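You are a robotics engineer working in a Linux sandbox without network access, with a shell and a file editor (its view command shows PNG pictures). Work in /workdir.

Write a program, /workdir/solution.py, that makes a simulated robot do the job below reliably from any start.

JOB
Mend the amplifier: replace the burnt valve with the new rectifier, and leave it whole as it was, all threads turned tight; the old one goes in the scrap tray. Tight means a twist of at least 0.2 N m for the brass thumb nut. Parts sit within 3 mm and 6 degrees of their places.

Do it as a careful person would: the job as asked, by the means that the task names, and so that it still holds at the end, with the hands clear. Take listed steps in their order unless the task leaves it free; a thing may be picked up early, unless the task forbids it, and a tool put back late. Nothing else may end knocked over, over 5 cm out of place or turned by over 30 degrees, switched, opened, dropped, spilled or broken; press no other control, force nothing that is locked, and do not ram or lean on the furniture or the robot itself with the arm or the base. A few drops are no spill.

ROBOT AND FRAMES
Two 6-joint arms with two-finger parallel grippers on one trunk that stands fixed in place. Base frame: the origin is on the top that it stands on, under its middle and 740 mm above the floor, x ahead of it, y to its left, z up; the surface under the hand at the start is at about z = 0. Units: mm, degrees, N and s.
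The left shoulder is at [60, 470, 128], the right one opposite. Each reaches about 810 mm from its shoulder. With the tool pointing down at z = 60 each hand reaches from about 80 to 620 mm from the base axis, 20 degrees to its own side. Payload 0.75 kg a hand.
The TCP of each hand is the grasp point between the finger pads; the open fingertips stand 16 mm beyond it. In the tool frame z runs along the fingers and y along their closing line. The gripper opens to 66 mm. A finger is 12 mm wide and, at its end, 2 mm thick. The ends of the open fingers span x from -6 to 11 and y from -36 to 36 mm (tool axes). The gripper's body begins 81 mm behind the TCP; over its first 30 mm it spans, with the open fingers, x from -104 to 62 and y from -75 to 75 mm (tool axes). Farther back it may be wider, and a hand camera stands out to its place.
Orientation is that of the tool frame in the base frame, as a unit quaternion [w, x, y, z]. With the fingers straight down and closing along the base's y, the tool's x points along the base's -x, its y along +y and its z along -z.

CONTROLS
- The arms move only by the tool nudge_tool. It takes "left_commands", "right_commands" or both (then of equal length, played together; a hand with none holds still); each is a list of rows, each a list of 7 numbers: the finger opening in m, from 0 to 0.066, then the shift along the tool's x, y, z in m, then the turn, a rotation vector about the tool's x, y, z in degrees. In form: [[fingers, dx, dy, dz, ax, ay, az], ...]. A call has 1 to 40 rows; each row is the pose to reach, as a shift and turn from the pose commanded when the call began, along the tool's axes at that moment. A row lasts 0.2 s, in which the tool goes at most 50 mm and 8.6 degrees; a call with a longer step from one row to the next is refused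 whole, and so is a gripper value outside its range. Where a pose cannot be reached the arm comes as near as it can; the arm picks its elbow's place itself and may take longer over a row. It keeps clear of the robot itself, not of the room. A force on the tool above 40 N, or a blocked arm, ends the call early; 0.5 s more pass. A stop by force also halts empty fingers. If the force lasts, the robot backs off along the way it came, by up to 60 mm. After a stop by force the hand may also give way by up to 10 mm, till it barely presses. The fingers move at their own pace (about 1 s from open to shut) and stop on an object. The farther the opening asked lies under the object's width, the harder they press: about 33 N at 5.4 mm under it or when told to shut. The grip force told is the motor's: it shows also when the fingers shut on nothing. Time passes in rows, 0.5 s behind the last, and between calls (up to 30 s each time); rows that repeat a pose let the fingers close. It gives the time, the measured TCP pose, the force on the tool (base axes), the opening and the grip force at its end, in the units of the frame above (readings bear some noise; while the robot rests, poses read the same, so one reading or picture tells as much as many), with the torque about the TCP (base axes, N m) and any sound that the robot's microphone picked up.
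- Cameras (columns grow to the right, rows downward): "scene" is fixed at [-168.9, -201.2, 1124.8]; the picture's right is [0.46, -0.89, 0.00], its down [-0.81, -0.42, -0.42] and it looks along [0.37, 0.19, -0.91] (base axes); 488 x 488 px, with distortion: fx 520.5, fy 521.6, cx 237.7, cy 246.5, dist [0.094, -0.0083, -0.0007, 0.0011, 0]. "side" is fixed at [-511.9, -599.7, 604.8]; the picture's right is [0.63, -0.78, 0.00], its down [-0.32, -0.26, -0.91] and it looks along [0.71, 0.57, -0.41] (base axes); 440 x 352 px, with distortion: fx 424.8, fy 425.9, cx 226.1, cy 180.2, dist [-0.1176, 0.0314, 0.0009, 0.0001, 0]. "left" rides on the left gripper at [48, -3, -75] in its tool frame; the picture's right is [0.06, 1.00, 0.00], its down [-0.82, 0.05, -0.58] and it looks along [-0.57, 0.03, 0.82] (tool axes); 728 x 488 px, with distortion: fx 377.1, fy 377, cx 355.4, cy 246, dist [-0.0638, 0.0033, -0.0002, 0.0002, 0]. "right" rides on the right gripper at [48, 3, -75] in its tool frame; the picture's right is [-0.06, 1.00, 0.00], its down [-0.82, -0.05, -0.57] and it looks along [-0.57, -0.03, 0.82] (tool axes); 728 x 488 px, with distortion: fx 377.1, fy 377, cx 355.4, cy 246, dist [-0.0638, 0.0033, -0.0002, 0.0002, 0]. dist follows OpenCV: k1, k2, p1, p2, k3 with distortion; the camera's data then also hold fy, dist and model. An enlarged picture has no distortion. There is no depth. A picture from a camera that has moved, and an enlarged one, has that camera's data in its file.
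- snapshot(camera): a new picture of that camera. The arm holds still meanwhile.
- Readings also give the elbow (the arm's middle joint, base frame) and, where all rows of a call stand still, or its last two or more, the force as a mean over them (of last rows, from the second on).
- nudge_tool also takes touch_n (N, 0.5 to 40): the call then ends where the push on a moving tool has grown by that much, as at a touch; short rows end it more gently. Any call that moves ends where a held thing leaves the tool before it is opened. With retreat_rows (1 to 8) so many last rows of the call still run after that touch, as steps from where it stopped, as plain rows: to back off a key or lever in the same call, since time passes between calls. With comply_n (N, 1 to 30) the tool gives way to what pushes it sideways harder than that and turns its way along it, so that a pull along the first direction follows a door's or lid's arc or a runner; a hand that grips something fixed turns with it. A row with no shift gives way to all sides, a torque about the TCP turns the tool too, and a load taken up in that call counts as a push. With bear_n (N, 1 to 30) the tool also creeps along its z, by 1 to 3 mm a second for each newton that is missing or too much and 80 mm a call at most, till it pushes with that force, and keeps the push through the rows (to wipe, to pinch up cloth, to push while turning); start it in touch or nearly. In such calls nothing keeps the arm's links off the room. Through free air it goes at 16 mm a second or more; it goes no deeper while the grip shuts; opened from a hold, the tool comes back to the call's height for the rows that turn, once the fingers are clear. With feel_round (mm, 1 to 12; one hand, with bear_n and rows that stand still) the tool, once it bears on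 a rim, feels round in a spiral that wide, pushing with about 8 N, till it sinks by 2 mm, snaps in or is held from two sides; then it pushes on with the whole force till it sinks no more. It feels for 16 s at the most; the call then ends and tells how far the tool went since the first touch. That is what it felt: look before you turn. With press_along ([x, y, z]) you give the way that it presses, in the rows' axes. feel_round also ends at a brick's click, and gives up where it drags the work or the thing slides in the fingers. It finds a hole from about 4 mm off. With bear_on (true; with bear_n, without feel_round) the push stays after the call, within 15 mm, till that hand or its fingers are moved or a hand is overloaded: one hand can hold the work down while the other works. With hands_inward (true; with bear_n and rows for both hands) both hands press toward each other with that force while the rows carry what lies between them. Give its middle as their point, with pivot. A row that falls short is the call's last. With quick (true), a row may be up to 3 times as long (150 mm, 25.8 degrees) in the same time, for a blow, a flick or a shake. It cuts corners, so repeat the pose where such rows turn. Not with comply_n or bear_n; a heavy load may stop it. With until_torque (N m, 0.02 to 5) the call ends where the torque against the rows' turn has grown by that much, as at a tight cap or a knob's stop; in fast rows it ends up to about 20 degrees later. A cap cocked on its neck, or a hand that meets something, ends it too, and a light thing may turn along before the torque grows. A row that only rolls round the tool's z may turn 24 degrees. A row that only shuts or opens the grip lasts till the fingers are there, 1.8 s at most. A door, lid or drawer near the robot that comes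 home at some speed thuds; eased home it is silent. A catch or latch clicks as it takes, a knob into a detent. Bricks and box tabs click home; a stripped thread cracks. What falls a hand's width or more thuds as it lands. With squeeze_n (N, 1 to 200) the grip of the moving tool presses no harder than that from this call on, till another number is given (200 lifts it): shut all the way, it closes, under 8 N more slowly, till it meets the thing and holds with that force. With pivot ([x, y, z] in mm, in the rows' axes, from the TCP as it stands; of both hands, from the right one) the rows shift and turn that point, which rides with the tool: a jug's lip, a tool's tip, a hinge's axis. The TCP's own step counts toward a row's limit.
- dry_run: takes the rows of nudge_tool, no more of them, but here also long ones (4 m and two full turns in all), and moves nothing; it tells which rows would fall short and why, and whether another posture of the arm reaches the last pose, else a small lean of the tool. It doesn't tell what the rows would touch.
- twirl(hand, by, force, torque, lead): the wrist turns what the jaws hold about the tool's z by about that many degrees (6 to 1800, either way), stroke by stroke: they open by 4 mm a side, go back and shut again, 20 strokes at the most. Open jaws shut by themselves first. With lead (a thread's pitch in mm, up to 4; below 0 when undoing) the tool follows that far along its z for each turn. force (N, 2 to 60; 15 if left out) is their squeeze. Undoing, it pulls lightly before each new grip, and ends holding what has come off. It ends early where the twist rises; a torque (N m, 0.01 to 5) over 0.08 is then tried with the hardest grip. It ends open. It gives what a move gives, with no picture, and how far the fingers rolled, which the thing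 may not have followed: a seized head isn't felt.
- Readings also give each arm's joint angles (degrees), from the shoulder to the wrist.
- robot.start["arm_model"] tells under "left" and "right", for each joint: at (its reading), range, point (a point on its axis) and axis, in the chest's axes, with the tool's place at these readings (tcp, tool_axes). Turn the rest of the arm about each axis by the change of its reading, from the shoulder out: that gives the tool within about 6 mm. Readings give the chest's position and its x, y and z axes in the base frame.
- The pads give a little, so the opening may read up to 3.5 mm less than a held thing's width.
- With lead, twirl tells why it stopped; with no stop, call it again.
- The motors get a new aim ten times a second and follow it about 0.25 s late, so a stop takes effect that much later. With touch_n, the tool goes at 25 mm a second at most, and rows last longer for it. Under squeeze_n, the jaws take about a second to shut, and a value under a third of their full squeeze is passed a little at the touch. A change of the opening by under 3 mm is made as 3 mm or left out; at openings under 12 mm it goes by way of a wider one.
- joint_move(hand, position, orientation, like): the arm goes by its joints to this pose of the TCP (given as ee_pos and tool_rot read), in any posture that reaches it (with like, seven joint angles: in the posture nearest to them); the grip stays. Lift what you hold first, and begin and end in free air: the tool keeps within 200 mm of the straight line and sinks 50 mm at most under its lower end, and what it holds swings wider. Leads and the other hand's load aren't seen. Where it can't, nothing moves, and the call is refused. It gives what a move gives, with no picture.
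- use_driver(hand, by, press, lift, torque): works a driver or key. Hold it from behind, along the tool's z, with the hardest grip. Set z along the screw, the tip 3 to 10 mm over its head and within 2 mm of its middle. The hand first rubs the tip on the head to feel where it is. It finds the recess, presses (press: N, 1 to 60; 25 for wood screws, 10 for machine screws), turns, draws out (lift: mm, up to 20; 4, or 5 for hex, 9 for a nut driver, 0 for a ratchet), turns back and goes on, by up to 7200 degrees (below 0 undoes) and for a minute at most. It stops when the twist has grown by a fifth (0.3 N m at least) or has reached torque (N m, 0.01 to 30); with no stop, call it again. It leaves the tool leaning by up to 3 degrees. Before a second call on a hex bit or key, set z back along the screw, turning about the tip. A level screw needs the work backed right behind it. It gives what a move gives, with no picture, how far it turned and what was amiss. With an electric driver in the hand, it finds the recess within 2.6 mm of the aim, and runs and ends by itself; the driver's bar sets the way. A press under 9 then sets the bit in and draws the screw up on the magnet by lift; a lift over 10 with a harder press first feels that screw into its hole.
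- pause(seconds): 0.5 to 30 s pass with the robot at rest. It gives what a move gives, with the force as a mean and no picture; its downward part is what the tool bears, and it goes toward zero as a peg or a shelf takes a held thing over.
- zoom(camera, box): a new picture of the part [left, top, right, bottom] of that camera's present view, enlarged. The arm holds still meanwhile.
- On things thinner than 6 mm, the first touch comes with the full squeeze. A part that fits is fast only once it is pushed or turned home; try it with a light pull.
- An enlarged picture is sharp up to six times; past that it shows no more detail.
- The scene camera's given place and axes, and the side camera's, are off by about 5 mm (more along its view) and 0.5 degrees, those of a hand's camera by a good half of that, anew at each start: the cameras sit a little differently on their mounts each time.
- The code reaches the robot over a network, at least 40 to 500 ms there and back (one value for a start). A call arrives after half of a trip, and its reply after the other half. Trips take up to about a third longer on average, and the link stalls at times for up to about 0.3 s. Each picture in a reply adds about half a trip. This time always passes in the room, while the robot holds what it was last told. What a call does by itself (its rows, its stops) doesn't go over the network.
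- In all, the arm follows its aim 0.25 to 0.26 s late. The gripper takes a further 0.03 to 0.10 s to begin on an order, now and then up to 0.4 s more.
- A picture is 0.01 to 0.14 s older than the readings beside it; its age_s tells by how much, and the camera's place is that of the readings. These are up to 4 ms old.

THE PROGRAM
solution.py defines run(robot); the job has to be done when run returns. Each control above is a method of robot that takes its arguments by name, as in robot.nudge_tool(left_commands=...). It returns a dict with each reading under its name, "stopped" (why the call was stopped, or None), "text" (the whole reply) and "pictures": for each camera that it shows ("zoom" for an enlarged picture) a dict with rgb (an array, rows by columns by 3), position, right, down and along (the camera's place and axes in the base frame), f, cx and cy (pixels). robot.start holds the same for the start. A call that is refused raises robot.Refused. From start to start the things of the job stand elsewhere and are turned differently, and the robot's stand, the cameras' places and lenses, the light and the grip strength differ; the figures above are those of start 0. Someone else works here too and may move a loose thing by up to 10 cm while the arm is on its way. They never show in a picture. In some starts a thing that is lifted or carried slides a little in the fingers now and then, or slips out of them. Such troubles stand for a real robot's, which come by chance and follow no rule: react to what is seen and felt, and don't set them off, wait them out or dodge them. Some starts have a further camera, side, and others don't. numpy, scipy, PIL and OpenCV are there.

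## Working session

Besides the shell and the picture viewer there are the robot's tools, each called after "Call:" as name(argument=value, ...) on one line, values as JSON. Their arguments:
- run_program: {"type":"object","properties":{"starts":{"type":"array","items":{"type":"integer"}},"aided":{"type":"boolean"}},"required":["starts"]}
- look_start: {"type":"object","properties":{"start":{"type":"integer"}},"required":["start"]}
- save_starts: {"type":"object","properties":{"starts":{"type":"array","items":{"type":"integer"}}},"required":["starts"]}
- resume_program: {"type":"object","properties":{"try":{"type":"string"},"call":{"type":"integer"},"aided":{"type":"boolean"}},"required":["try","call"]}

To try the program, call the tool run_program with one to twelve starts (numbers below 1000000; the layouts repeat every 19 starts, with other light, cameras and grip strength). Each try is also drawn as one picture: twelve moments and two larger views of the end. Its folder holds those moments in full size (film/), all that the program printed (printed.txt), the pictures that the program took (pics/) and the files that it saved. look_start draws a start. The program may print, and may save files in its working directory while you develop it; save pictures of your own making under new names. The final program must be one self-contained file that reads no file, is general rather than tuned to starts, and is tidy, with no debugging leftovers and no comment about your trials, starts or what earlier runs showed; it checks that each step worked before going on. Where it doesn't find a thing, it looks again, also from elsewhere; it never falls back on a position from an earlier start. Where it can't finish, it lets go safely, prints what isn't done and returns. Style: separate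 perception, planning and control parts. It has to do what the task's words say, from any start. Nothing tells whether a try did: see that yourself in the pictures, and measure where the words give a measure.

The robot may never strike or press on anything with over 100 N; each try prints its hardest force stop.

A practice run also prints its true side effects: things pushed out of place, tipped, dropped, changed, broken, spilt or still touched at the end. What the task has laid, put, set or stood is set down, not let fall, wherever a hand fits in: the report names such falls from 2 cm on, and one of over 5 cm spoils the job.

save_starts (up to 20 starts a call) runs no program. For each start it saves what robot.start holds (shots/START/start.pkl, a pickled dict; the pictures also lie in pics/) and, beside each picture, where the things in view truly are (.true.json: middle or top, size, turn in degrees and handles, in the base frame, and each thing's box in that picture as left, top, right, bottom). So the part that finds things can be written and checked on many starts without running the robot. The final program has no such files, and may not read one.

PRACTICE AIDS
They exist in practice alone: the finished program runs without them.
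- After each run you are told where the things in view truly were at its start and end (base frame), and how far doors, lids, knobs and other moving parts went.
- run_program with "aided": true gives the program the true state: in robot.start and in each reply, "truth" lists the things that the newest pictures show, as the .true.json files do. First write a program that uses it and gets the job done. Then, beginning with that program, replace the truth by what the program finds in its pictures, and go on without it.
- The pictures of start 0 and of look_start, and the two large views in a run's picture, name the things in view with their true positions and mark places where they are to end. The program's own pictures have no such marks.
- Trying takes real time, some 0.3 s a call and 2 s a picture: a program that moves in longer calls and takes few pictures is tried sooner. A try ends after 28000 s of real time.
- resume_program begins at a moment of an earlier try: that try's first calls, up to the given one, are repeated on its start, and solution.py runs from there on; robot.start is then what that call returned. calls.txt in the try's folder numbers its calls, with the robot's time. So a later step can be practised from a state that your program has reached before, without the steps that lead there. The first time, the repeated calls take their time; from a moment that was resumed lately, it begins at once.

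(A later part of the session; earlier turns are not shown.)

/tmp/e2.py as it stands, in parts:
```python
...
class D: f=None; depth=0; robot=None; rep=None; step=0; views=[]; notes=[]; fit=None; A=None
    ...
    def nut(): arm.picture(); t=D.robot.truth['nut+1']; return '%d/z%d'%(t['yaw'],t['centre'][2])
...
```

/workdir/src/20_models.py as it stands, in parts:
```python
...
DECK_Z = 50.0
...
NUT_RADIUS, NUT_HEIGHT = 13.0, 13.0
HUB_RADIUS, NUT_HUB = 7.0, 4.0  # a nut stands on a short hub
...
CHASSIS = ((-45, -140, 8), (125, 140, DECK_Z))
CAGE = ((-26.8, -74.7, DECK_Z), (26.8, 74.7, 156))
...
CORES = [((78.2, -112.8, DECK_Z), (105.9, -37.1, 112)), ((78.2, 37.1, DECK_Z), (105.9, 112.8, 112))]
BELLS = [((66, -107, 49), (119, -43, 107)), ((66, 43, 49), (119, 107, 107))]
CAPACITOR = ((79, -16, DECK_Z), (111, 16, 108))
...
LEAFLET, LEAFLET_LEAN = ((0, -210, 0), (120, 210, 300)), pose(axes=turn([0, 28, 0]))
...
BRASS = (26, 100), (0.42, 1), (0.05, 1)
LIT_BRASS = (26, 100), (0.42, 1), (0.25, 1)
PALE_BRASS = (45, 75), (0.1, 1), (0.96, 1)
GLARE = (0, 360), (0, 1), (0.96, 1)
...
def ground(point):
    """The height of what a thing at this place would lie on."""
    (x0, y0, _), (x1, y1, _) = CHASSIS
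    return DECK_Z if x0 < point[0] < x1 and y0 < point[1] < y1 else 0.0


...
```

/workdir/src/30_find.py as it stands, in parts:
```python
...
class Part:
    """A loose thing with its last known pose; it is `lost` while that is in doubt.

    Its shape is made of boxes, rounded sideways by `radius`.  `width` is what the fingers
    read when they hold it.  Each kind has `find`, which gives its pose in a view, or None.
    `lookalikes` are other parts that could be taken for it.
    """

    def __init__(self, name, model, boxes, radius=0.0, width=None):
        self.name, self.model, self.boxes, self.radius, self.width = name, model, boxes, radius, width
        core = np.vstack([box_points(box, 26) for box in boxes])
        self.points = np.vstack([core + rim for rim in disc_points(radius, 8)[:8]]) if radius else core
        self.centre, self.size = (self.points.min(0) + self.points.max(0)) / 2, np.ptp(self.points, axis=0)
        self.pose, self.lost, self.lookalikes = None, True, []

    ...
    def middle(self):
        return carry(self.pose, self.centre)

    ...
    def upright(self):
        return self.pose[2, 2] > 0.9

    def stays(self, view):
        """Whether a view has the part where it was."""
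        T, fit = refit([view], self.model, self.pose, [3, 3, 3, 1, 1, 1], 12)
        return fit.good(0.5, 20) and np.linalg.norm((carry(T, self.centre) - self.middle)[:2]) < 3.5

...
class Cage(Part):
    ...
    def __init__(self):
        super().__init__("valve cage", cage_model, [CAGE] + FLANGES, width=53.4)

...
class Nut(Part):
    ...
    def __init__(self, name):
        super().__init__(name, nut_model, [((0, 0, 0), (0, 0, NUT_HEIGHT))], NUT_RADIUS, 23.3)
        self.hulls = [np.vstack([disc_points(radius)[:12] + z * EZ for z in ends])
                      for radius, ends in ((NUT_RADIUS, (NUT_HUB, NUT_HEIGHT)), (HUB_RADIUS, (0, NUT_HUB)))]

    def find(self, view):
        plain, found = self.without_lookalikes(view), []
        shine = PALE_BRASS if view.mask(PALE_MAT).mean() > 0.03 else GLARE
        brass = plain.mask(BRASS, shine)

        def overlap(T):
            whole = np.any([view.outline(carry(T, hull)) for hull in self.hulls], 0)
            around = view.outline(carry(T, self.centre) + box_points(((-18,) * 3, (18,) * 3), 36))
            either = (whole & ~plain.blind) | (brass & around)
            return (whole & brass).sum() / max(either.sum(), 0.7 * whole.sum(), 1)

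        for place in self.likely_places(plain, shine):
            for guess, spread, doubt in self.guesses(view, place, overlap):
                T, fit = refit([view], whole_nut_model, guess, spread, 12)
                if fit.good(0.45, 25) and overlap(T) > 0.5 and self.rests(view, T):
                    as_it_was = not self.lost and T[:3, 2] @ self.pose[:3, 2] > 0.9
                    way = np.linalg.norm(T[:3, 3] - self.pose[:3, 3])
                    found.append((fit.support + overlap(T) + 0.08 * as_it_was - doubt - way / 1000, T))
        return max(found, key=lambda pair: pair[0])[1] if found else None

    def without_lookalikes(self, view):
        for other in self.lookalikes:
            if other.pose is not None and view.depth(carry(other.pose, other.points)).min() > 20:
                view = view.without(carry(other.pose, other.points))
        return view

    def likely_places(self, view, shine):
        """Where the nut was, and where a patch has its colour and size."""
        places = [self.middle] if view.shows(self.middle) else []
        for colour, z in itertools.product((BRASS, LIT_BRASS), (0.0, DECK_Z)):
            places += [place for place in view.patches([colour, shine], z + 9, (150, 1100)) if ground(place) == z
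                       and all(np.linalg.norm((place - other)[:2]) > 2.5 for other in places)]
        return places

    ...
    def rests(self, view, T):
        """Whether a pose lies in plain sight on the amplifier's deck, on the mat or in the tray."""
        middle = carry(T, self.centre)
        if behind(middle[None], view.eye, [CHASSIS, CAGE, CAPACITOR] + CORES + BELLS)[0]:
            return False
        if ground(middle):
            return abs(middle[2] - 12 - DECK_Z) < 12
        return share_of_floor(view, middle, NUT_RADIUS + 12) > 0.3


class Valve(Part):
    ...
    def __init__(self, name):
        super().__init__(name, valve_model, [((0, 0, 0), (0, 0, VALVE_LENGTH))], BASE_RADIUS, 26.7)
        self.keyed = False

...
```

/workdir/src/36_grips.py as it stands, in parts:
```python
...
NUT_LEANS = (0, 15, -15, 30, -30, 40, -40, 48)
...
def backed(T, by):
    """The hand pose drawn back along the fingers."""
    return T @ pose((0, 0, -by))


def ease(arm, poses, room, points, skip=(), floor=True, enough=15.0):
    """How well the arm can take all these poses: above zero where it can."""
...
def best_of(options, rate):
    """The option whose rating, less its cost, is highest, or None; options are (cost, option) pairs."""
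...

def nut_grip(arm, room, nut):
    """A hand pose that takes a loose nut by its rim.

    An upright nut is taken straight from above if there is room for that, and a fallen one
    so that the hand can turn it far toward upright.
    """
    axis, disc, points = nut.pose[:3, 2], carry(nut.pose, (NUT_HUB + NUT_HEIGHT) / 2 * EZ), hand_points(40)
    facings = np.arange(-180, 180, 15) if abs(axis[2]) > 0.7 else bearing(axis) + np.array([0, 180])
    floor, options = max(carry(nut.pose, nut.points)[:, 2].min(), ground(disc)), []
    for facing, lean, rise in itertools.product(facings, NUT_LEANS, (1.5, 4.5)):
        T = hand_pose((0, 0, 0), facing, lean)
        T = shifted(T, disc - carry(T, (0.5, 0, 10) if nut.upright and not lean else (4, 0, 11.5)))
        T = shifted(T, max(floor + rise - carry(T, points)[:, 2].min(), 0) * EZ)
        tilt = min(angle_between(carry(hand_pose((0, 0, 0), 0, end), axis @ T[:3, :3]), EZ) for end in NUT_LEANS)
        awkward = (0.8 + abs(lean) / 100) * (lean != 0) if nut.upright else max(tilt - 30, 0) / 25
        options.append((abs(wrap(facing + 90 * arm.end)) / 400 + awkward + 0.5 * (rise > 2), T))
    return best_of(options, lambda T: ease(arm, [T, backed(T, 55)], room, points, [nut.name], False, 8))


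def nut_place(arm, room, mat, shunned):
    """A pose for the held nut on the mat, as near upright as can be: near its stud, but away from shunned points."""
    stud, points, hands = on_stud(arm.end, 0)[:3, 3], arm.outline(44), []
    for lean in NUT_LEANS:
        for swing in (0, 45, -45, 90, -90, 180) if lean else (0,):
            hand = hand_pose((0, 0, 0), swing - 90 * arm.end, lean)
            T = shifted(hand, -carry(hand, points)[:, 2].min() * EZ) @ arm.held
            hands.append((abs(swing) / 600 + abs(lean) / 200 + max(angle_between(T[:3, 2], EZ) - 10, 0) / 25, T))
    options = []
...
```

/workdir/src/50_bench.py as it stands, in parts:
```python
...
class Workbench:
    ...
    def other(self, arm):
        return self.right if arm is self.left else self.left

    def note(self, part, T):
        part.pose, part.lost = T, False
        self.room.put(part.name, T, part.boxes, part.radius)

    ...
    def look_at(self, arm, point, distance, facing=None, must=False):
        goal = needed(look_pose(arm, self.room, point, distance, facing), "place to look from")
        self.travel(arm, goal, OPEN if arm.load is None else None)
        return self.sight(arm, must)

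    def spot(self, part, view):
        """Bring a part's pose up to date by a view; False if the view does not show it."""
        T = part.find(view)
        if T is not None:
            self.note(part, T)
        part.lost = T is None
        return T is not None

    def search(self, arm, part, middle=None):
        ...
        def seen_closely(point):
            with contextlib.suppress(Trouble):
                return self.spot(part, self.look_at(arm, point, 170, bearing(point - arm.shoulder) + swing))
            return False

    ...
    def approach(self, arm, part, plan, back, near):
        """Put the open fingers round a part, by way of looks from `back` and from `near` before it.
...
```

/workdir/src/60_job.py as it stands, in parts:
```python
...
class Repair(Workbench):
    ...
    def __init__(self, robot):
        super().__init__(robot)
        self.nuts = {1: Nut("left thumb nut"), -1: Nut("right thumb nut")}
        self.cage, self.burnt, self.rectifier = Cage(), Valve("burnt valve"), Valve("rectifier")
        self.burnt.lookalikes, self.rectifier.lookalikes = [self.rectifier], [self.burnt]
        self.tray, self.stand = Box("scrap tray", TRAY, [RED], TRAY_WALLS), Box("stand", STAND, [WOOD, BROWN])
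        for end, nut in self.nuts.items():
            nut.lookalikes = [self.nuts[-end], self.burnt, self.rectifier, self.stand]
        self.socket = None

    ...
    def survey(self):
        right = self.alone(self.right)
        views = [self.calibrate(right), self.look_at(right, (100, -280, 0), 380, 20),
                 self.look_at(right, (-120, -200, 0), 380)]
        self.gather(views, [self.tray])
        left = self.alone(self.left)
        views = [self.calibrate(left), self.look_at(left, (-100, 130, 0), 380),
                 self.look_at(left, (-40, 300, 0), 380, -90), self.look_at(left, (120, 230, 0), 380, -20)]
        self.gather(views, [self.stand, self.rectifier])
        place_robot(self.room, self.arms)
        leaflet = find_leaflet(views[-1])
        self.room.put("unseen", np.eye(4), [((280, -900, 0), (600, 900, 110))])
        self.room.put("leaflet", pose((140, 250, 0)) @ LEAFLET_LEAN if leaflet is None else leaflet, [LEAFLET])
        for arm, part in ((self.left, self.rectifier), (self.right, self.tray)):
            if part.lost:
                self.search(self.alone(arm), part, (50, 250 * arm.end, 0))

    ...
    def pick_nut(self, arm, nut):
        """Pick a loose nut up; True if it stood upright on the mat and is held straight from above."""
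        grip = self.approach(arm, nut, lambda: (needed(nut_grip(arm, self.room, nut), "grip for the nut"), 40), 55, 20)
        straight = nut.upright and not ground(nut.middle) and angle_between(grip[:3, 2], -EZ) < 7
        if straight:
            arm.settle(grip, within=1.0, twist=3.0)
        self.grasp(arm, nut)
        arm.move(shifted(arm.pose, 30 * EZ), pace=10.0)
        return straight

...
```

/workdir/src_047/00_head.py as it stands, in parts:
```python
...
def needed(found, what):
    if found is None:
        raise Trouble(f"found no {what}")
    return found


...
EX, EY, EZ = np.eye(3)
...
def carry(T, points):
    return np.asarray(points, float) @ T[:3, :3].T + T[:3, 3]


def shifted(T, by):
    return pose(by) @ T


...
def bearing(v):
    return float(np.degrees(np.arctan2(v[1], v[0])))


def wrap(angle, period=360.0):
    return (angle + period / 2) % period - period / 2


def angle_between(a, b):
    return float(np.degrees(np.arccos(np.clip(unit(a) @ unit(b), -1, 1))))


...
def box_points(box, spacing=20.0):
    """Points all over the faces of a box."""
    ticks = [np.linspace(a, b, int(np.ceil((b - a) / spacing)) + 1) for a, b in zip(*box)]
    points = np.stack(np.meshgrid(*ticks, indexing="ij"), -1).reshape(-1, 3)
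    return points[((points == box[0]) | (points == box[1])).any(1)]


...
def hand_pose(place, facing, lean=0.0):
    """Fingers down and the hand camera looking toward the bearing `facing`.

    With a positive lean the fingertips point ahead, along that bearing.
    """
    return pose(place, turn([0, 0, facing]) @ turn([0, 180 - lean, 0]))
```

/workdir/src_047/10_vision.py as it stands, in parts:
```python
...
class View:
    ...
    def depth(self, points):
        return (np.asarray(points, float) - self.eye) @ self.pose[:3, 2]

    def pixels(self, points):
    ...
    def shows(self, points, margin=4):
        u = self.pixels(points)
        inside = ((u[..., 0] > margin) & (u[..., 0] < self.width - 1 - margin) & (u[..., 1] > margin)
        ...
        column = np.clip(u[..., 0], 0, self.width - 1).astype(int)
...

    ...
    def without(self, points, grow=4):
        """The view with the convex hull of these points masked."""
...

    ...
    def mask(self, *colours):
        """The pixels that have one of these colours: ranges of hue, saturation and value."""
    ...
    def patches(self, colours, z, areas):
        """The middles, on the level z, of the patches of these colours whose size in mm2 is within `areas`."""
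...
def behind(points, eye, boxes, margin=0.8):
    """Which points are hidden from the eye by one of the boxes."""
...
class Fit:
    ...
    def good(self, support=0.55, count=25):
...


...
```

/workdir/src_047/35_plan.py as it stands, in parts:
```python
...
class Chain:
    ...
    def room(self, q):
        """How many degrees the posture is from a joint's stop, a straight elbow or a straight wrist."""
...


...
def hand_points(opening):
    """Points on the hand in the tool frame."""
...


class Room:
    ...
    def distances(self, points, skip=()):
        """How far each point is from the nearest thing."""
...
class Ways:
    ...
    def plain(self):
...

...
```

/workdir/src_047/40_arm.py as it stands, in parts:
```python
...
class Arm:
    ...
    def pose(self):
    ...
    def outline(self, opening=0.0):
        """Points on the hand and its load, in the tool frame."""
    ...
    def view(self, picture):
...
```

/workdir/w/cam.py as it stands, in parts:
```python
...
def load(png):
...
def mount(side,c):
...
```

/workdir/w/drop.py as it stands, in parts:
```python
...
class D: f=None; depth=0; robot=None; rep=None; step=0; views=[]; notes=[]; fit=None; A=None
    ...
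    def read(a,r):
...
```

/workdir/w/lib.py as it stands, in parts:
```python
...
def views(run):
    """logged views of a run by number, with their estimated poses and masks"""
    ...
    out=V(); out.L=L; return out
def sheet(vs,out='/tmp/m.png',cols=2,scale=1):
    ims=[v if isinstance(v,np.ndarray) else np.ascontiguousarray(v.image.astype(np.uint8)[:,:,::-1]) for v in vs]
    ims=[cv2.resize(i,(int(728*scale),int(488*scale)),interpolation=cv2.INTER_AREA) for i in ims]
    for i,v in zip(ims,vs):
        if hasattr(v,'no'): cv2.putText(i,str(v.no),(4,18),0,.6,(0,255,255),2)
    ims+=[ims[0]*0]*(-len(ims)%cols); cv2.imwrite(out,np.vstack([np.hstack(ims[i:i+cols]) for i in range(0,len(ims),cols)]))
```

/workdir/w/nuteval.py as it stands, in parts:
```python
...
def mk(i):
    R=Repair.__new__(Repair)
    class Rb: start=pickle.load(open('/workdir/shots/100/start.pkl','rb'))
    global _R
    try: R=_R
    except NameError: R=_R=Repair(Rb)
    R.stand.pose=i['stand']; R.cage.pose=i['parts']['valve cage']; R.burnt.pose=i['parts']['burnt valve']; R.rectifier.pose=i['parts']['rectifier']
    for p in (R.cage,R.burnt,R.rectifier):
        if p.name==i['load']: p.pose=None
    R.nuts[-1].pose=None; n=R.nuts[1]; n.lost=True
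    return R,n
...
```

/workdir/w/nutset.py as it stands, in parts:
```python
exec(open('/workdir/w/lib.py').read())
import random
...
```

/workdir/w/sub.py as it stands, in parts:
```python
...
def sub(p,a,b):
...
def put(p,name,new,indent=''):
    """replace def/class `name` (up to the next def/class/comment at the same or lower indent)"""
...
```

```bash
cd /workdir; f(){ grep -E "=spot|RECOVER|nut_grip|DROP|>grasp|=stays|TROUBLE" runs/$1/log.txt | awk -v a=$2 -v b=$3 '$1>=a && $1<=b' | sed 's/\(left\|right\) thumb nut/N/; s/  */ /g' | cut -c1-130; echo; }; f 049_start100 148 235; f 049_start100 365 386;  f 049_start100 430 447; f 049_start100 600 618; f 049_start101 150 163; f 049_start101 318 380 | awk 'NR<9||NR>20'
```

```text
 152 515 #### DROP right [ -4. -167. 100.]
 154 516 =spot N pic24 -> True mid [ 29. -163.1 6.1] true [ 29. -164. 7.] yaw -104.0 tilt 180 
 154 516 =nut_grip R N -> T([ 32. -168.2 20. ] b-60.0 z[-21.3 36.9 -0.7]) 
 156 522 =spot N pic25 -> True mid [ 28.9 -162.4 6.4] true [ 29. -164. 7.] yaw -104.0 tilt 180 
 156 522 =nut_grip R N -> T([ 28.9 -162.9 18.4] b90.0 z[ 0. -0. -1.]) 
 159 532 =spot N pic26 -> True mid [ 28.9 -164.1 6.5] true [ 29. -164. 7.] yaw -104.0 tilt 180 
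 159 532 =nut_grip R N -> T([ 31.8 -169.2 20. ] b-60.0 z[-21.3 36.9 -0.7]) 
 162 542 =spot N pic27 -> True mid [ 28.7 -162.2 6.3] true [ 29. -164. 7.] yaw -104.0 tilt 180 
 162 542 =nut_grip R N -> T([ 28.7 -162.7 18.3] b90.0 z[ 0. -0. -1.]) 
 165 552 =spot N pic28 -> True mid [ 28.8 -164. 6.4] true [ 29. -164. 7.] yaw -104.0 tilt 180 
 165 552 =nut_grip R N -> T([ 31.7 -169.1 20. ] b-60.0 z[-21.3 36.9 -0.7]) 
 168 562 =spot N pic29 -> True mid [ 27.6 -160.2 7.2] true [ 29. -164. 7.] yaw -104.0 tilt 180 
 168 562 =nut_grip R N -> T([ 31.1 -166.3 20. ] b-60.0 z[-21.3 36.9 -0.7]) 
 170 565 =spot N pic30 -> True mid [ 27.3 -158.1 9. ] true [ 29. -164. 7.] yaw -104.0 tilt 180 
 170 565 !! TROUBLE the N does not stay where it was seen
 170 565 RECOVER 170: the N does not stay where it was seen @fetch>take_nut>pick_nut>approach
 174 572 =nut_grip R N -> T([ 27.5 -163.2 20.5] b-90.0 z[ 0. 36.8 -0.8]) 
 176 575 =spot N pic31 -> True mid [ 29.1 -162.8 6.6] true [ 29. -164. 7.] yaw -104.0 tilt 180 
 176 575 =nut_grip R N -> T([ 32.1 -167.9 20.2] b-60.0 z[-21.3 36.9 -0.7]) 
 178 580 =spot N pic32 -> True mid [ 28.6 -160. 10.1] true [ 29. -164. 7.] yaw -104.0 tilt 180 
 178 580 =nut_grip R N -> T([ 31.6 -165.9 20. ] b-60.0 z[-21.3 36.9 -0.7]) 
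 180 582 =spot N pic33 -> True mid [ 28.8 -161.9 6. ] true [ 29. -164. 7.] yaw -104.0 tilt 180 
 180 582 =nut_grip R N -> T([ 28.8 -162.4 18. ] b90.0 z[ 0. -0. -1.]) 
 183 593 =spot N pic34 -> True mid [ 29.1 -163.9 6.5] true [ 29. -164. 7.] yaw -104.0 tilt 180 
 183 593 =nut_grip R N -> T([ 32. -169. 20.] b-60.0 z[-21.3 36.9 -0.7]) 
 186 603 =spot N pic35 -> True mid [ 28.7 -161.8 9.3] true [ 29. -164. 7.] yaw -104.0 tilt 180 
 186 603 =nut_grip R N -> T([ 32.4 -167.6 20. ] b-60.0 z[-21.3 36.9 -0.7]) 
 188 606 =spot N pic36 -> True mid [ 25.5 -156.3 8.8] true [ 29. -164. 7.] yaw -104.0 tilt 180 
 190 609 =stays N pic37 -> False 
 191 611 !! TROUBLE the N does not stay where it was seen
 191 611 RECOVER 191: the N does not stay where it was seen @fetch>take_nut>pick_nut>approach
 195 616 =nut_grip R N -> T([ 26.1 -161.4 20.5] b-90.0 z[ 0. 36.8 -0.8]) 
 197 619 =spot N pic38 -> True mid [ 29.2 -162.9 6.7] true [ 29. -164. 7.] yaw -104.0 tilt 180 
 197 619 =nut_grip R N -> T([ 32.2 -168. 20.2] b-60.0 z[-21.3 36.9 -0.7]) 
 199 624 =spot N pic39 -> True mid [ 29.5 -162.9 6.4] true [ 29. -164. 7.] yaw -104.0 tilt 180 
 202 628 =stays N pic40 -> False 
 203 629 =nut_grip R N -> T([ 32.4 -168. 20. ] b-60.0 z[-21.3 36.9 -0.7]) 
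 205 631 =spot N pic41 -> True mid [ 28. -160.9 8.6] true [ 29. -164. 7.] yaw -104.0 tilt 180 
 205 631 =nut_grip R N -> T([ 31.7 -166.8 20. ] b-60.0 z[-21.3 36.9 -0.7]) 
 207 633 =spot N pic42 -> True mid [ 27.4 -159.9 10.2] true [ 29. -164. 7.] yaw -104.0 tilt 180 
 210 638 =stays N pic43 -> False 
 211 639 =nut_grip R N -> T([ 31. -165.7 20. ] b-60.0 z[-21.3 36.9 -0.7]) 
 213 641 =spot N pic44 -> True mid [ 25.9 -155.2 7.1] true [ 29. -164. 7.] yaw -104.0 tilt 180 
 213 641 =nut_grip R N -> T([ 26. -160.6 20.5] b-90.0 z[ 0. 36.8 -0.8]) 
 215 645 =spot N pic45 -> True mid [ 29.3 -162.9 6.6] true [ 29. -164. 7.] yaw -104.0 tilt 180 
 215 645 !! TROUBLE the N does not stay where it was seen
 215 645 RECOVER 215: the N does not stay where it was seen @fetch>take_nut>pick_nut>approach
 219 652 =nut_grip R N -> T([ 32.2 -167.9 20.2] b-60.0 z[-21.3 36.9 -0.7]) 
 221 655 =spot N pic46 -> True mid [ 29.7 -163.3 6.6] true [ 29. -164. 7.] yaw -104.0 tilt 180 
 225 660 =stays N pic47 -> False 
 226 662 =nut_grip R N -> T([ 32.7 -168.4 20.1] b-60.0 z[-21.3 36.9 -0.7]) 
 228 663 =spot N pic48 -> True mid [ 29.4 -160.9 10.7] true [ 29. -164. 7.] yaw -104.0 tilt 180 
 228 663 =nut_grip R N -> T([ 32.3 -166.7 20. ] b-60.0 z[-21.3 36.9 -0.7]) 
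 230 666 =spot N pic49 -> False mid [ 29.4 -160.9 10.7] true [ 29. -164. 7.] yaw -104.0 tilt 180 
 232 669 =spot N pic50 -> True mid [ 29.3 -163.8 6.5] true [ 29. -164. 7.] yaw -104.0 tilt 180 
 232 669 =nut_grip R N -> T([ 32.2 -168.9 20. ] b-60.0 z[-21.3 36.9 -0.7]) 
 234 674 =spot N pic51 -> True mid [ 29.7 -162.9 6.3] true [ 29. -164. 7.] yaw -104.0 tilt 180 

 376 860 =spot N pic76 -> True mid [ -28.7 -184.9 5.3] true [ -30. -185. 7.] yaw 67.0 tilt 0 
 376 860 =nut_grip R N -> T([ -28.8 -184.4 17.5] b-75.0 z[-0. 0. -1.]) 
 378 864 =spot N pic77 -> True mid [ -29.4 -184.8 6.7] true [ -30. -185. 7.] yaw 67.0 tilt 0 
 381 868 =stays N pic78 -> True 
 383 871 >grasp R N
 385 875 !! TROUBLE the N has slipped out of the fingers
 385 875 RECOVER 385: the N has slipped out of the fingers @fetch>take_nut>pick_nut>move>follow>send>command

 437 946 =spot N pic89 -> True mid [ -76.2 -189.7 5.7] true [ -77. -190. 7.] yaw 66.0 tilt 0 
 437 946 =nut_grip R N -> T([ -76.2 -189.2 17.7] b-90.0 z[ 0. 0. -1.]) 
 439 949 =spot N pic90 -> True mid [ -76.3 -189.9 5.9] true [ -77. -190. 7.] yaw 66.0 tilt 0 
 443 954 =stays N pic91 -> True 
 444 956 >grasp R N
 446 960 !! TROUBLE the N has slipped out of the fingers
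 446 960 RECOVER 446: the N has slipped out of the fingers @fetch>take_nut>pick_nut>move>follow>send>command

 610 1197 =spot N pic127 -> True mid [-125.4 223.7 12.2] true [-125. 225. 12.] yaw 180.0 tilt 90 
 610 1197 =nut_grip L N -> T([-125.4 221.7 23.7] b89.4 z[-0. -0. -1.]) 
 612 1201 =spot N pic128 -> True mid [-125.5 224. 12.2] true [-125. 225. 12.] yaw 180.0 tilt 90 
 614 1204 =stays N pic129 -> True 
 615 1206 >grasp L N
 617 1209 !! TROUBLE the N has slipped out of the fingers
 617 1209 RECOVER 617: the N has slipped out of the fingers @fetch>take_nut>pick_nut>move>follow>send>command

 151 580 =spot N pic22 -> True mid [ -50.1 -211.2 5.9] true [ -50. -212. 7.] yaw -24.0 tilt 0 
 154 585 =stays N pic23 -> True 
 155 587 >grasp R N
 160 596 #### DROP right [ -27. -164. 90.]
 162 597 =spot N pic24 -> True mid [ -21.2 -151.3 12.1] true [ -21. -152. 12.] yaw 27.0 tilt 90 
 162 597 =nut_grip R N -> None 
 162 597 !! TROUBLE found no grip for the nut
 162 597 RECOVER 162: found no grip for the nut @fetch>take_nut>pick_nut>approach>needed

 329 886 =spot N pic64 -> False mid [-124.7 172.4 6.6] true [-125. 173. 7.] yaw -54.0 tilt 0 
 331 890 =spot N pic65 -> True mid [-377.2 -96.6 6.3] true [-125. 173. 7.] yaw -54.0 tilt 0 
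 331 890 =nut_grip L N -> T([-377.2 -97.1 18.3] b90.0 z[ 0. -0. -1.]) 
 334 904 =spot N pic66 -> False mid [-377.2 -96.6 6.3] true [-125. 173. 7.] yaw -54.0 tilt 0 
 336 908 =spot N pic67 -> False mid [-377.2 -96.6 6.3] true [-125. 173. 7.] yaw -54.0 tilt 0 
 338 911 =spot N pic68 -> False mid [-377.2 -96.6 6.3] true [-125. 173. 7.] yaw -54.0 tilt 0 
 340 914 =spot N pic69 -> False mid [-377.2 -96.6 6.3] true [-125. 173. 7.] yaw -54.0 tilt 0 
 342 919 =spot N pic70 -> False mid [-377.2 -96.6 6.3] true [-125. 173. 7.] yaw -54.0 tilt 0 
 366 971 RECOVER 366: the N is nowhere to be seen @fetch>take_nut>pick_nut>approach>search
 372 982 =spot N pic82 -> False mid [-377.2 -96.6 6.3] true [-125. 173. 7.] yaw -54.0 tilt 0 
 374 987 =spot N pic83 -> False mid [-377.2 -96.6 6.3] true [-125. 173. 7.] yaw -54.0 tilt 0 
 376 990 =spot N pic84 -> False mid [-377.2 -96.6 6.3] true [-125. 173. 7.] yaw -54.0 tilt 0 
 378 992 =spot N pic85 -> False mid [-377.2 -96.6 6.3] true [-125. 173. 7.] yaw -54.0 tilt 0 
 380 995 =spot N pic86 -> False mid [-377.2 -96.6 6.3] true [-125. 173. 7.] yaw -54.0 tilt 0 
```

```bash
cd /workdir; cat > /tmp/a.py <<'E'
exec(open('/workdir/w/lib.py').read())
ims=[]
def crop(run,n,c,r=45,full=False):
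    v=views(run)[n]; p=v.pixels(np.array(c,float)); k=max(int(r*v.focal[0]/v.depth(c)),20)
    im=v.image.astype(np.uint8)[:,:,::-1].copy()
    if full: cv2.circle(im,(int(p[0]),int(p[1])),25,(255,0,255),2); im=cv2.resize(im,(480,320))
    else: im=cv2.resize(cv2.getRectSubPix(im,(3*k,2*k),(float(p[0]),float(p[1]))),(480,320))
    cv2.putText(im,'%s %d d%d'%(run,n,v.depth(c)),(2,14),0,.5,(255,0,255),1); ims.append(im)
for n in (24,25,26,29,30,37): crop('049_start100',n,(29,-164,7))
crop('049_start101',64,(-125,173,7)); crop('049_start101',65,(-125,173,7)); crop('049_start101',65,(-377,-96,6),full=True)
cols=3; cv2.imwrite('/tmp/m.png',np.vstack([np.hstack(ims[k:k+cols]) for k in range(0,len(ims),cols)]))
E
OMP_NUM_THREADS=1 python3 /tmp/a.py
```

```text
(no output)
```

View /tmp/m.png

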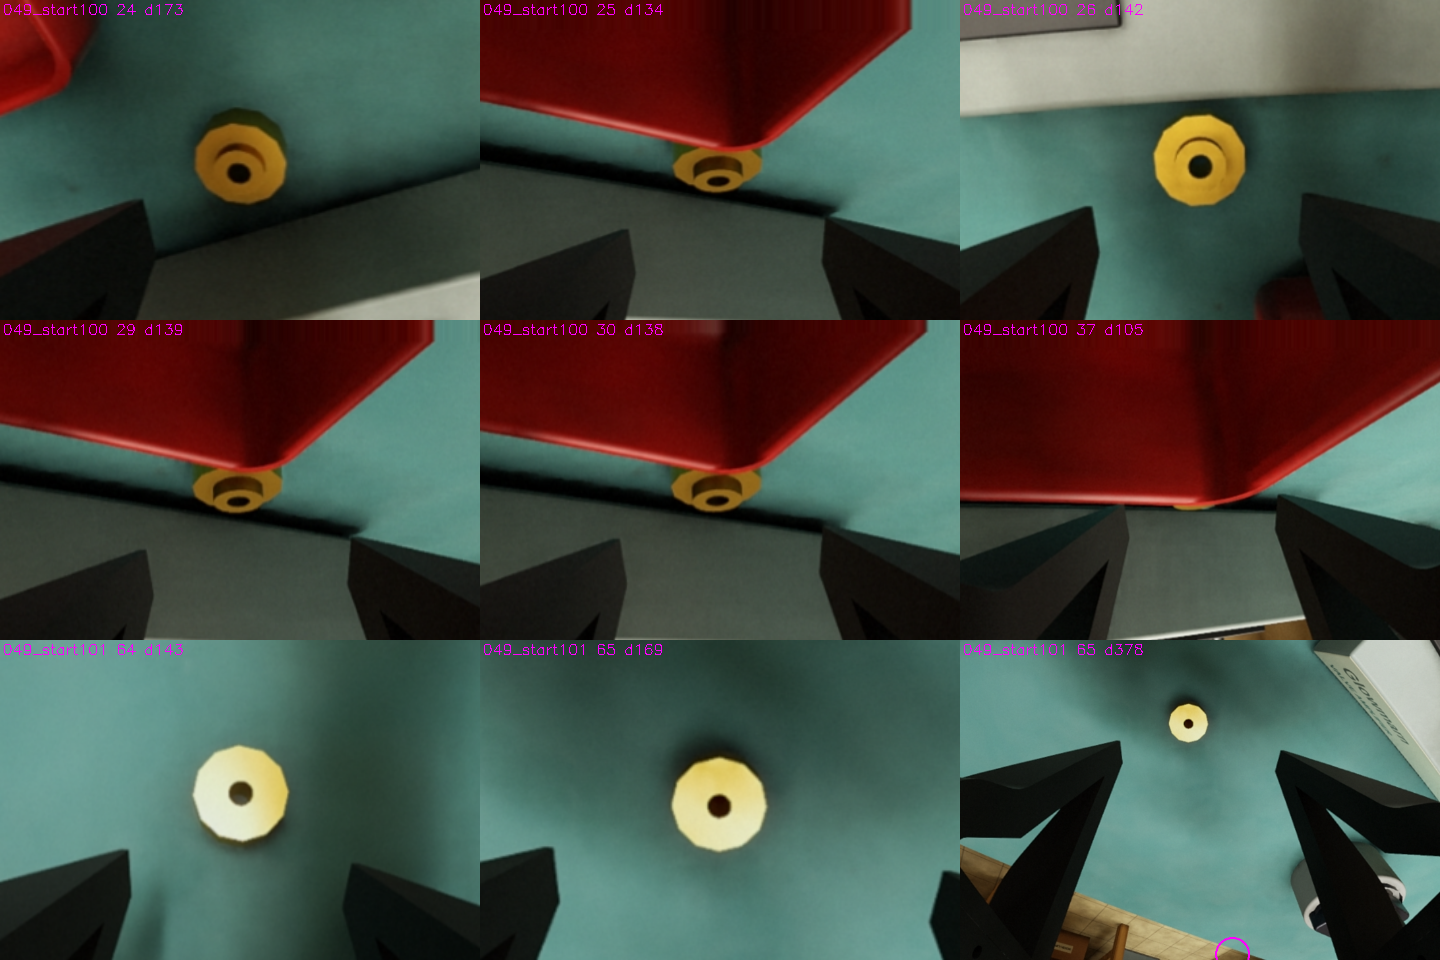

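```bash
cd /workdir; grep -n "\.width\|slipped" src/*.py | grep -v "view.width\|self.width, self.h\|whole.width\|self.view.width\|self.height, self.width\|self.width - 1"; sed -n '/    def command/,/    def lead/p' src/40_arm.py
```

```text
src/30_find.py:133:        self.name, self.model, self.boxes, self.radius, self.width = name, model, boxes, radius, width
src/40_arm.py:43:        self.width = float(reply[self.side + "_grip_width"])
src/40_arm.py:91:            return hand_points(max(self.width, opening or 0.0))
src/40_arm.py:92:        return np.vstack([hand_points(self.width), carry(self.held, self.load.points)])
src/40_arm.py:95:    def slipped(self):
src/40_arm.py:96:        return self.load is not None and abs(self.width - self.load.width) > 7
src/40_arm.py:107:        hulls = finger_hulls(max(self.width, 0.0))
src/40_arm.py:184:        if self.slipped:
src/40_arm.py:185:            raise Trouble(f"the {self.load.name} has slipped out of the fingers")
src/50_bench.py:166:        if abs(arm.width - part.width) > 5:
src/50_bench.py:179:        arm.grip(min(part.width + 8, opening))
src/50_bench.py:228:            if arm.slipped:
src/50_bench.py:233:                arm.grip(min(max(arm.width, 24) + 10, OPEN) if arm.load is None else 0)
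    def command(self, steps, openings, **options):
        """One call of rows: each a step from the present command, with an opening."""
        rows = [[float(v) for v in np.r_[np.clip(opening, 0, OPEN) / 1000, x[:3] / 1000, x[3:]]]
                for x, opening in zip(np.array(steps, float), openings)]
        try:
            self.read(self.robot.nudge_tool(**{self.side + "_commands": rows}, **options))
        except self.robot.Refused as refusal:
            raise Trouble(f"a move was refused: {refusal}") from refusal
        self.opening, self.resting = openings[-1], False
        aim = self.chain.solve(self.chain.forward(self.aim) @ step(steps[-1]))
        self.aim = self.q.copy() if self.stopped or aim is None else aim
        if self.slipped:
            raise Trouble(f"the {self.load.name} has slipped out of the fingers")

    def send(self, aims, opening=None):
        """Command the joints through these aims, with as many rows as the row limits ask for."""
        poses = [self.chain.forward(self.aim)]
        for aim in map(self.chain.forward, aims):
            last, d = poses[-1], difference(aim, poses[-1])
            count = int(max(np.linalg.norm(d[:3]) / 48, np.linalg.norm(d[3:]) / 8.3)) + 1
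            poses += [blend(last, aim, (i + 1) / count) for i in range(count)]
        for first in range(0, len(poses) - 1, 40):
            steps = [step_of(inverse(poses[first]) @ T) for T in poses[first + 1:first + 41]]
            self.command(steps, [self.opening if opening is None else opening] * len(steps))
            if self.stopped:
                raise Trouble(f"the {self.side} hand was {self.stopped}")

    def route(self, goals, pace, swing):
        """Joint angles, a row apart, along straight lines through the goals."""
        q, now, path = self.q, self.pose, []
        for goal in goals:
            d = difference(goal, now)
            count = int(np.ceil(max(np.linalg.norm(d[:3]) / pace, np.linalg.norm(d[3:]) / swing, 1e-3)))
            for i in range(count):
                q, before = self.reach_for(blend(now, goal, (i + 1) / count)), q
                if self.chain.room(q) < min(-3, self.chain.room(before)) or abs(q - before).max() > 40:
                    raise Trouble(f"the {self.side} arm cannot go straight to {np.round(goal[:3, 3])}")
                path.append(q)
            now = goal
        return path

    def lead(self, path):
```

```bash
cd /workdir; cat > /tmp/ed.py <<'E'
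exec(open('/workdir/w/sub.py').read())
put('36_grips.py','nut_grip','''def nut_grip(arm, room, nut):
    """A hand pose and an opening that take a loose nut by its rim or, where it is hemmed in, anyhow.

    An upright nut is taken straight from above if there is room for that, and a fallen one
    so that the hand can turn it far toward upright.  The camera should keep it in sight.
    """
    axis, disc = nut.pose[:3, 2], carry(nut.pose, (NUT_HUB + NUT_HEIGHT) / 2 * EZ)
    floor, points = max(carry(nut.pose, nut.points)[:, 2].min(), ground(disc)), {k: hand_points(k) for k in (40, 33)}
    facings, options = np.arange(-180, 180, 15) + (bearing(axis) if abs(axis[2]) < 0.7 else 0), []
    for facing, lean in itertools.product(facings, NUT_LEANS):
        T = hand_pose((0, 0, 0), facing, lean)
        T = shifted(T, disc - carry(T, (0.5, 0, 10) if nut.upright and not lean else (4, 0, 11.5)))
        tilt = min(angle_between(carry(hand_pose((0, 0, 0), 0, end), axis @ T[:3, :3]), EZ) for end in NUT_LEANS)
        awkward = (0.8 + abs(lean) / 100) * (lean != 0) if nut.upright else max(tilt - 30, 0) / 25
        cost = abs(wrap(facing + 90 * arm.end)) / 400 + awkward + 5 * (abs(axis[2]) < 0.7 and abs(axis @ T[:3, 1]) > 0.1)
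        for rise, opening in itertools.product((1.5, 4.5), points):
            raised = shifted(T, max(floor + rise - carry(T, points[opening])[:, 2].min(), 0) * EZ)
            options.append((cost + 0.5 * (rise > 2) + 0.5 * (opening < 40), (raised, opening)))

    def rate(option):
        T, opening = option
        sight = np.linspace(disc, carry(backed(T, 20), arm.mount[:3, 3]), 40)[5:]
        rating = ease(arm, [T, backed(T, 55)], room, points[opening], [nut.name], False, 8)
        return rating * (1 if room.distances(sight, [nut.name]).min() > 4 else 0.2)

    return best_of(options, rate)
''')
sub('36_grips.py','''        cost = abs(wrap(facing + 90 * arm.end)) / 400 + awkward + 5 * (abs(axis[2]) < 0.7 and abs(axis @ T[:3, 1]) > 0.1)
''','''        askew = abs(axis[2]) < 0.7 and abs(axis @ T[:3, 1]) > 0.1
        cost = abs(wrap(facing + 90 * arm.end)) / 400 + awkward + 5 * askew
''')
sub('60_job.py','''self.approach(arm, nut, lambda: (needed(nut_grip(arm, self.room, nut), "grip for the nut"), 40), 55, 20)''','''self.approach(arm, nut, lambda: needed(nut_grip(arm, self.room, nut), "grip for the nut"), 55, 20)''')
sub('30_find.py','''`width` is what the fingers
    read when they hold it.  Each kind''','''`widths` are the least and the most
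    that the fingers read when they hold it.  Each kind''')
sub('30_find.py','''radius=0.0, width=None):
        self.name, self.model, self.boxes, self.radius, self.width = name, model, boxes, radius, width''','''radius=0.0, widths=None):
        self.name, self.model, self.boxes, self.radius, self.widths = name, model, boxes, radius, widths''')
sub('30_find.py','''    def stays(self, view):
        """Whether a view has the part where it was."""''','''    def fills(self, width, slack):
        return self.widths[0] - slack <= width <= self.widths[1] + slack

    def stays(self, view):
        """Whether a view has the part where it was."""''')
sub('30_find.py','width=53.4','widths=(53.4, 53.4)')
sub('30_find.py','NUT_RADIUS, 23.3)','NUT_RADIUS, (11.0, 23.3))')
sub('30_find.py','BASE_RADIUS, 26.7)','BASE_RADIUS, (26.7, 26.7))')
sub('40_arm.py','abs(self.width - self.load.width) > 7','not self.load.fills(self.width, 7)')
sub('50_bench.py','abs(arm.width - part.width) > 5','not part.fills(arm.width, 5)')
sub('50_bench.py','part.width + 8','part.widths[1] + 8')
sub('50_bench.py','''                return self.spot(part, self.look_at(arm, point, 170, bearing(point - arm.shoulder) + swing))
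''','''                view = self.look_at(arm, point, 170, bearing(point - arm.shoulder) + swing)
                return self.spot(part, view) and view.depth(part.middle) < 260
''')
sub('30_find.py','''        brass = plain.mask(BRASS, shine)

        def overlap(T):
            whole = np.any([view.outline(carry(T, hull)) for hull in self.hulls], 0)
            around = view.outline(carry(T, self.centre) + box_points(((-18,) * 3, (18,) * 3), 36))
            either = (whole & ~plain.blind) | (brass & around)
            return (whole & brass).sum() / max(either.sum(), 0.7 * whole.sum(), 1)

        for place in self.likely_places(plain, shine):
''','''        palettes = [BRASS, shine], [LIT_BRASS, CREAM, shine]
        masks = [plain.mask(*colours) for colours in palettes]

        def overlap(T):
            whole = np.any([view.outline(carry(T, hull)) for hull in self.hulls], 0)
            around = view.outline(carry(T, self.centre) + box_points(((-18,) * 3, (18,) * 3), 36))
            shown, least = whole & ~plain.blind, 0.7 * np.count_nonzero(whole) + 1
            return max(np.count_nonzero(whole & brass) / max(np.count_nonzero(shown | (brass & around)), least)
                       for brass in masks)

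        for place in self.likely_places(plain, palettes):
''')
sub('30_find.py','''                if fit.good(0.45, 25) and overlap(T) > 0.5 and self.rests(view, T):''','''                if fit.good(0.45, 25) and (overlap(T) > 0.5 or fit.good(0.9, 55)) and self.rests(view, T):''')
sub('30_find.py','''likely_places(self, view, shine):''','''likely_places(self, view, palettes):''')
sub('30_find.py','''        for colour, z in itertools.product((BRASS, LIT_BRASS), (0.0, DECK_Z)):
            places += [place for place in view.patches([colour, shine], z + 9, (150, 1100)) if ground(place) == z''','''        for colours, z in itertools.product(palettes, (0.0, DECK_Z)):
            places += [place for place in view.patches(colours, z + 9, (150, 1100)) if ground(place) == z''')
sub('20_models.py','''PALE_BRASS =''','''CREAM = (35, 80), (0.14, 1), (0.65, 1)
PALE_BRASS =''')
sub('30_find.py','''        if behind(middle[None], view.eye, [CHASSIS, CAGE, CAPACITOR] + CORES + BELLS)[0]:
            return False''','''        if not view.shows(middle, 15) or behind(middle[None], view.eye, [CHASSIS, CAGE, CAPACITOR] + CORES + BELLS)[0]:
            return False''')
E
python3 /tmp/ed.py; awk 'length>120' src/*; sed -n '/^class Part/,/^    def __init__/p' src/30_find.py; OMP_NUM_THREADS=1 python3 w/nutset.py; sed -i 's/R.nuts\[-1\].pose=None; n=/R.nuts[-1].pose=None; R.stand.pose=i["stand"]; n=/; s/pick(.odd.,200)/pick("odd",260)/; s/pick(.up.,220)/pick("up",160)/; s/pick(.stud.,60)/pick("stud",20)/; s/pick(.none.,80)/pick("none",60)/' w/nuteval.py; OMP_NUM_THREADS=1 timeout 570 python3 w/nuteval.py /tmp/n2.pkl
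```

```text
class Part:
    """A loose thing with its last known pose; it is `lost` while that is in doubt.

    Its shape is made of boxes, rounded sideways by `radius`.  `widths` are the least and the most
    that the fingers read when they hold it.  Each kind has `find`, which gives its pose in a view, or None.
    `lookalikes` are other parts that could be taken for it.
    """

    def __init__(self, name, model, boxes, radius=0.0, widths=None):
Counter({'up': 3085, 'stud': 1692, 'none': 1223, 'odd': 371}) Counter({'048_start109': 82, '049_start105': 68, '049_start100': 66, '049_start101': 38, '025_start63': 34, '043_start112': 32, '049_start103': 12, '031_start60': 10, '025_start57': 9, '032_start65': 8, '043_start144': 8, '047_start109': 4})
Still running in the background as job /tmp/bash_jobs.1000/3c4b41646940 (pid 13979).
```

```bash
cd /workdir; tail -n 6 /tmp/bash_jobs.1000/3c4b41646940/stdout | cut -c1-200; cat /tmp/bash_jobs.1000/3c4b41646940/stderr | tail -5; ls -la /tmp/n2.pkl
```

```text
Counter({'up': 3085, 'stud': 1692, 'none': 1223, 'odd': 371}) Counter({'048_start109': 82, '049_start105': 68, '049_start100': 66, '049_start101': 38, '025_start63': 34, '043_start112': 32, '049_start
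odd {'ok+': 165, 'ok-': 48, 'miss': 22, 'orient': 24, 'FALSE': 1}
up {'ok-': 49, 'miss': 4, 'ok+': 106, 'FALSE': 1}
stud {'ok+': 17, 'ok-': 2, 'miss': 1}
none {'ok-': 47, 'ok+': 10, 'orient': 2, 'miss': 1}
cpu 2.1041006756159994 8.368876544999978
-rw-r--r-- 1 agent agent 70070 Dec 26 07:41 /tmp/n2.pkl
```

```bash
cd /workdir; OMP_NUM_THREADS=1 python3 w/nutshow.py /tmp/n2.pkl miss,FALSE,orient; python3 - <<'E'
import pickle, numpy as np
out=pickle.load(open('/tmp/n2.pkl','rb'))
e=[(o[4][1],o[4][2]) for o in out if o[2]=='up' and o[3]=='ok+' and o[4][3]<5]
print(np.percentile([x[0] for x in e],[50,90,99]),sum(x[1]>3 for x in e),len(e))
E
```

```text
55
[1.3   3.75  8.075] 2 106
```

View /tmp/m.png

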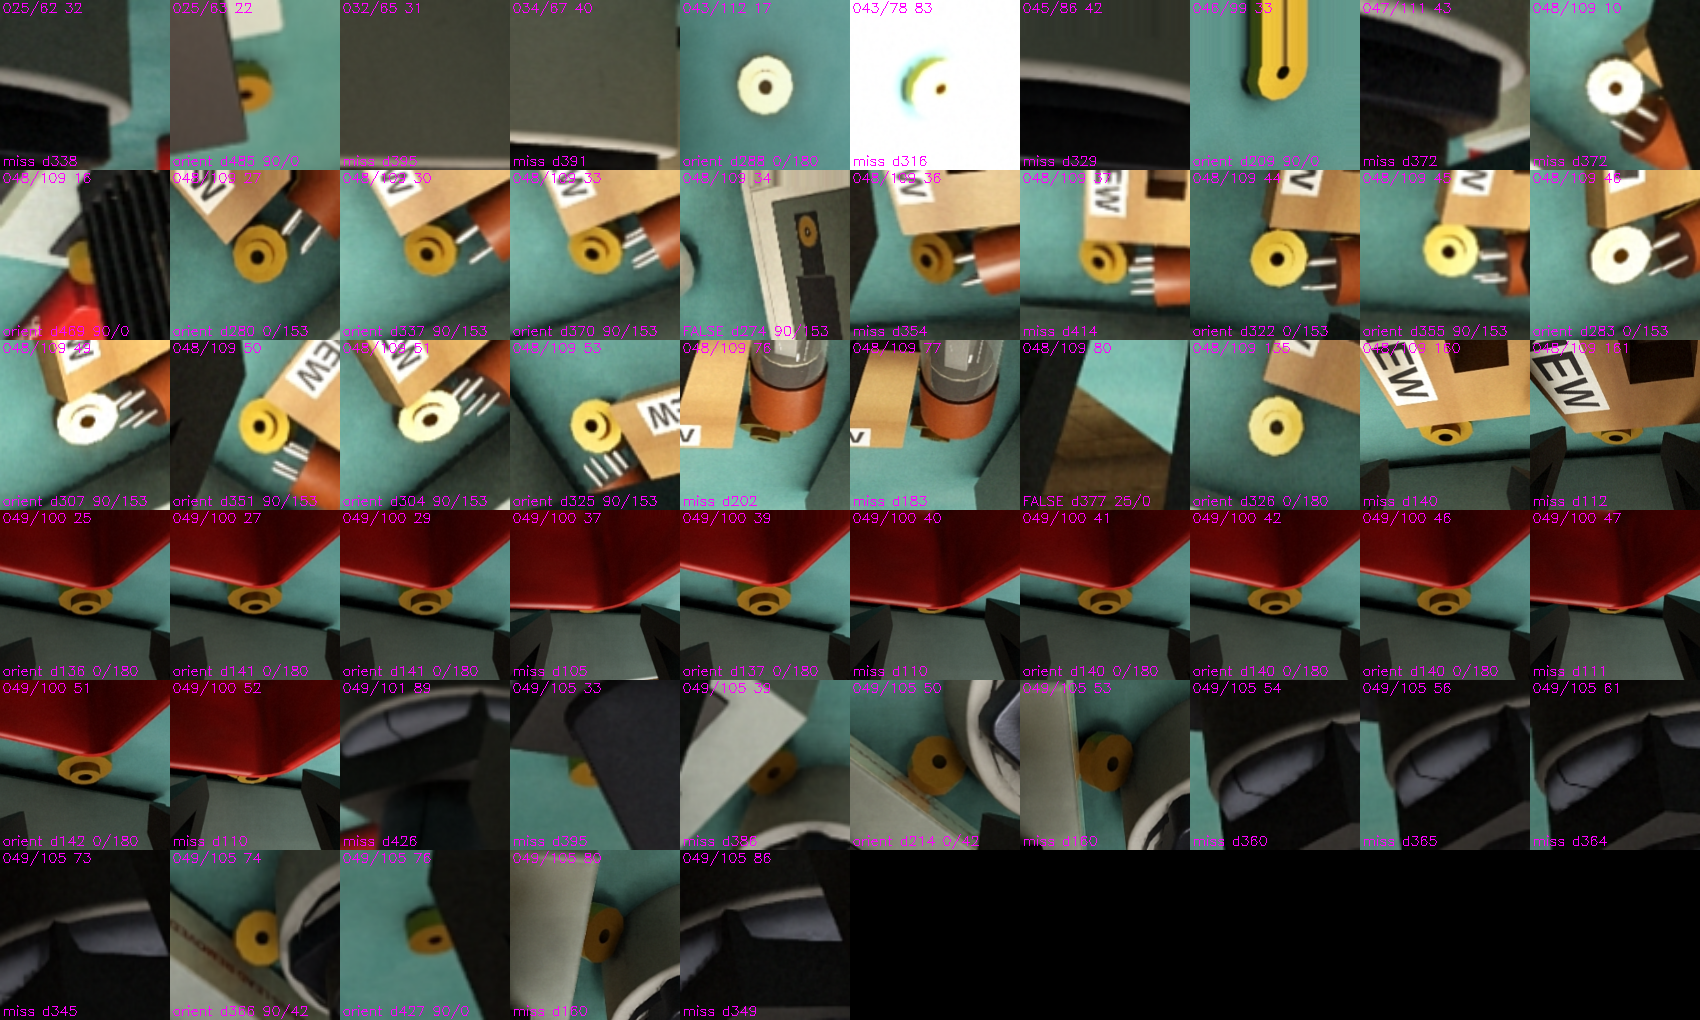

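```bash
cd /workdir; cat > /tmp/ed.py <<'E'
exec(open('/workdir/w/sub.py').read())
sub('30_find.py','''        for other in self.lookalikes:
            if other.pose is not None and view.depth(carry(other.pose, other.points)).min() > 20:
                view = view.without(carry(other.pose, other.points))
        return view
''','''        for points in (carry(other.pose, other.points) for other in self.lookalikes if other.pose is not None):
            if view.shows(points).any():
                view = view.without(points[view.depth(points) > 20])
        return view
''')
sub('60_job.py','''        for end, nut in self.nuts.items():
            nut.lookalikes = [self.nuts[-end], self.burnt, self.rectifier, self.stand]
''','''        self.leaflet = Part("leaflet", leaflet_model, [LEAFLET])
        for end, nut in self.nuts.items():
            nut.lookalikes = [self.nuts[-end], self.burnt, self.rectifier, self.stand, self.leaflet]
''')
sub('60_job.py','''        self.room.put("leaflet", pose((140, 250, 0)) @ LEAFLET_LEAN if leaflet is None else leaflet, [LEAFLET])
''','''        self.note(self.leaflet, pose((140, 250, 0)) @ LEAFLET_LEAN if leaflet is None else leaflet)
''')
E
python3 /tmp/ed.py; sed -n '/^def find_leaflet/,/^def /p' src/30_find.py; sed -n '/^def leaflet_model/,/^def /p' src/20_models.py; grep -h "=find_leaflet" runs/04[3-9]*/log.txt | awk '{print ($0 ~ /None/) ? "none":"found"}' | sort | uniq -c; grep -h "=find_leaflet" runs/04[3-9]*/log.txt | sed 's/.*T(\[//; s/\] b/ /' | awk '{printf "%d,%d ",$1,$2}'
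```

```text
def find_leaflet(view):
    """The pose of the leaflet's face, or None."""
    foot = find_outline([view.painted(PAPER)], leaflet_model, np.array([200.0, 250, 0]), (130, 260),
                        np.arange(-30.0, 31, 5), 50)
    return None if foot is None else foot @ LEAFLET_LEAN


def find_held_cage(wholes, closes, guess):
def leaflet_model(eye):
    half = LEAFLET[1][1]
    rows = [line_edges((0, -half, 0), (0, half, 0), -EX, -1, 60)]
    for end in (-1, 1):
        rows.append(line_edges((0, end * half, 0), carry(LEAFLET_LEAN, (0, end * half, 170)), end * EY, -1, 24))
    return np.vstack(rows), []


def nut_model(eye):
     55 found
      5 none
168,313 178,341 199,368 167,176 196,379 186,228 19,38 69,165 118,278 168,407 218,528 142,256 186,229 191,338 177,340 201,232 142,256 157,349 186,228 190,337 186,228 199,368 206,345 152,388 196,379 169,313 185,232 185,257 191,338 200,231 176,339 168,176 216,243 171,284 195,281 199,368 205,346 152,388 198,368 143,256 157,348 186,228 190,337 200,375 195,380 185,233 185,256 193,337 201,232 168,175 141,256 157,349 187,228 190,337 200,375 186,228 216,242 171,284 199,368 152,388 
```

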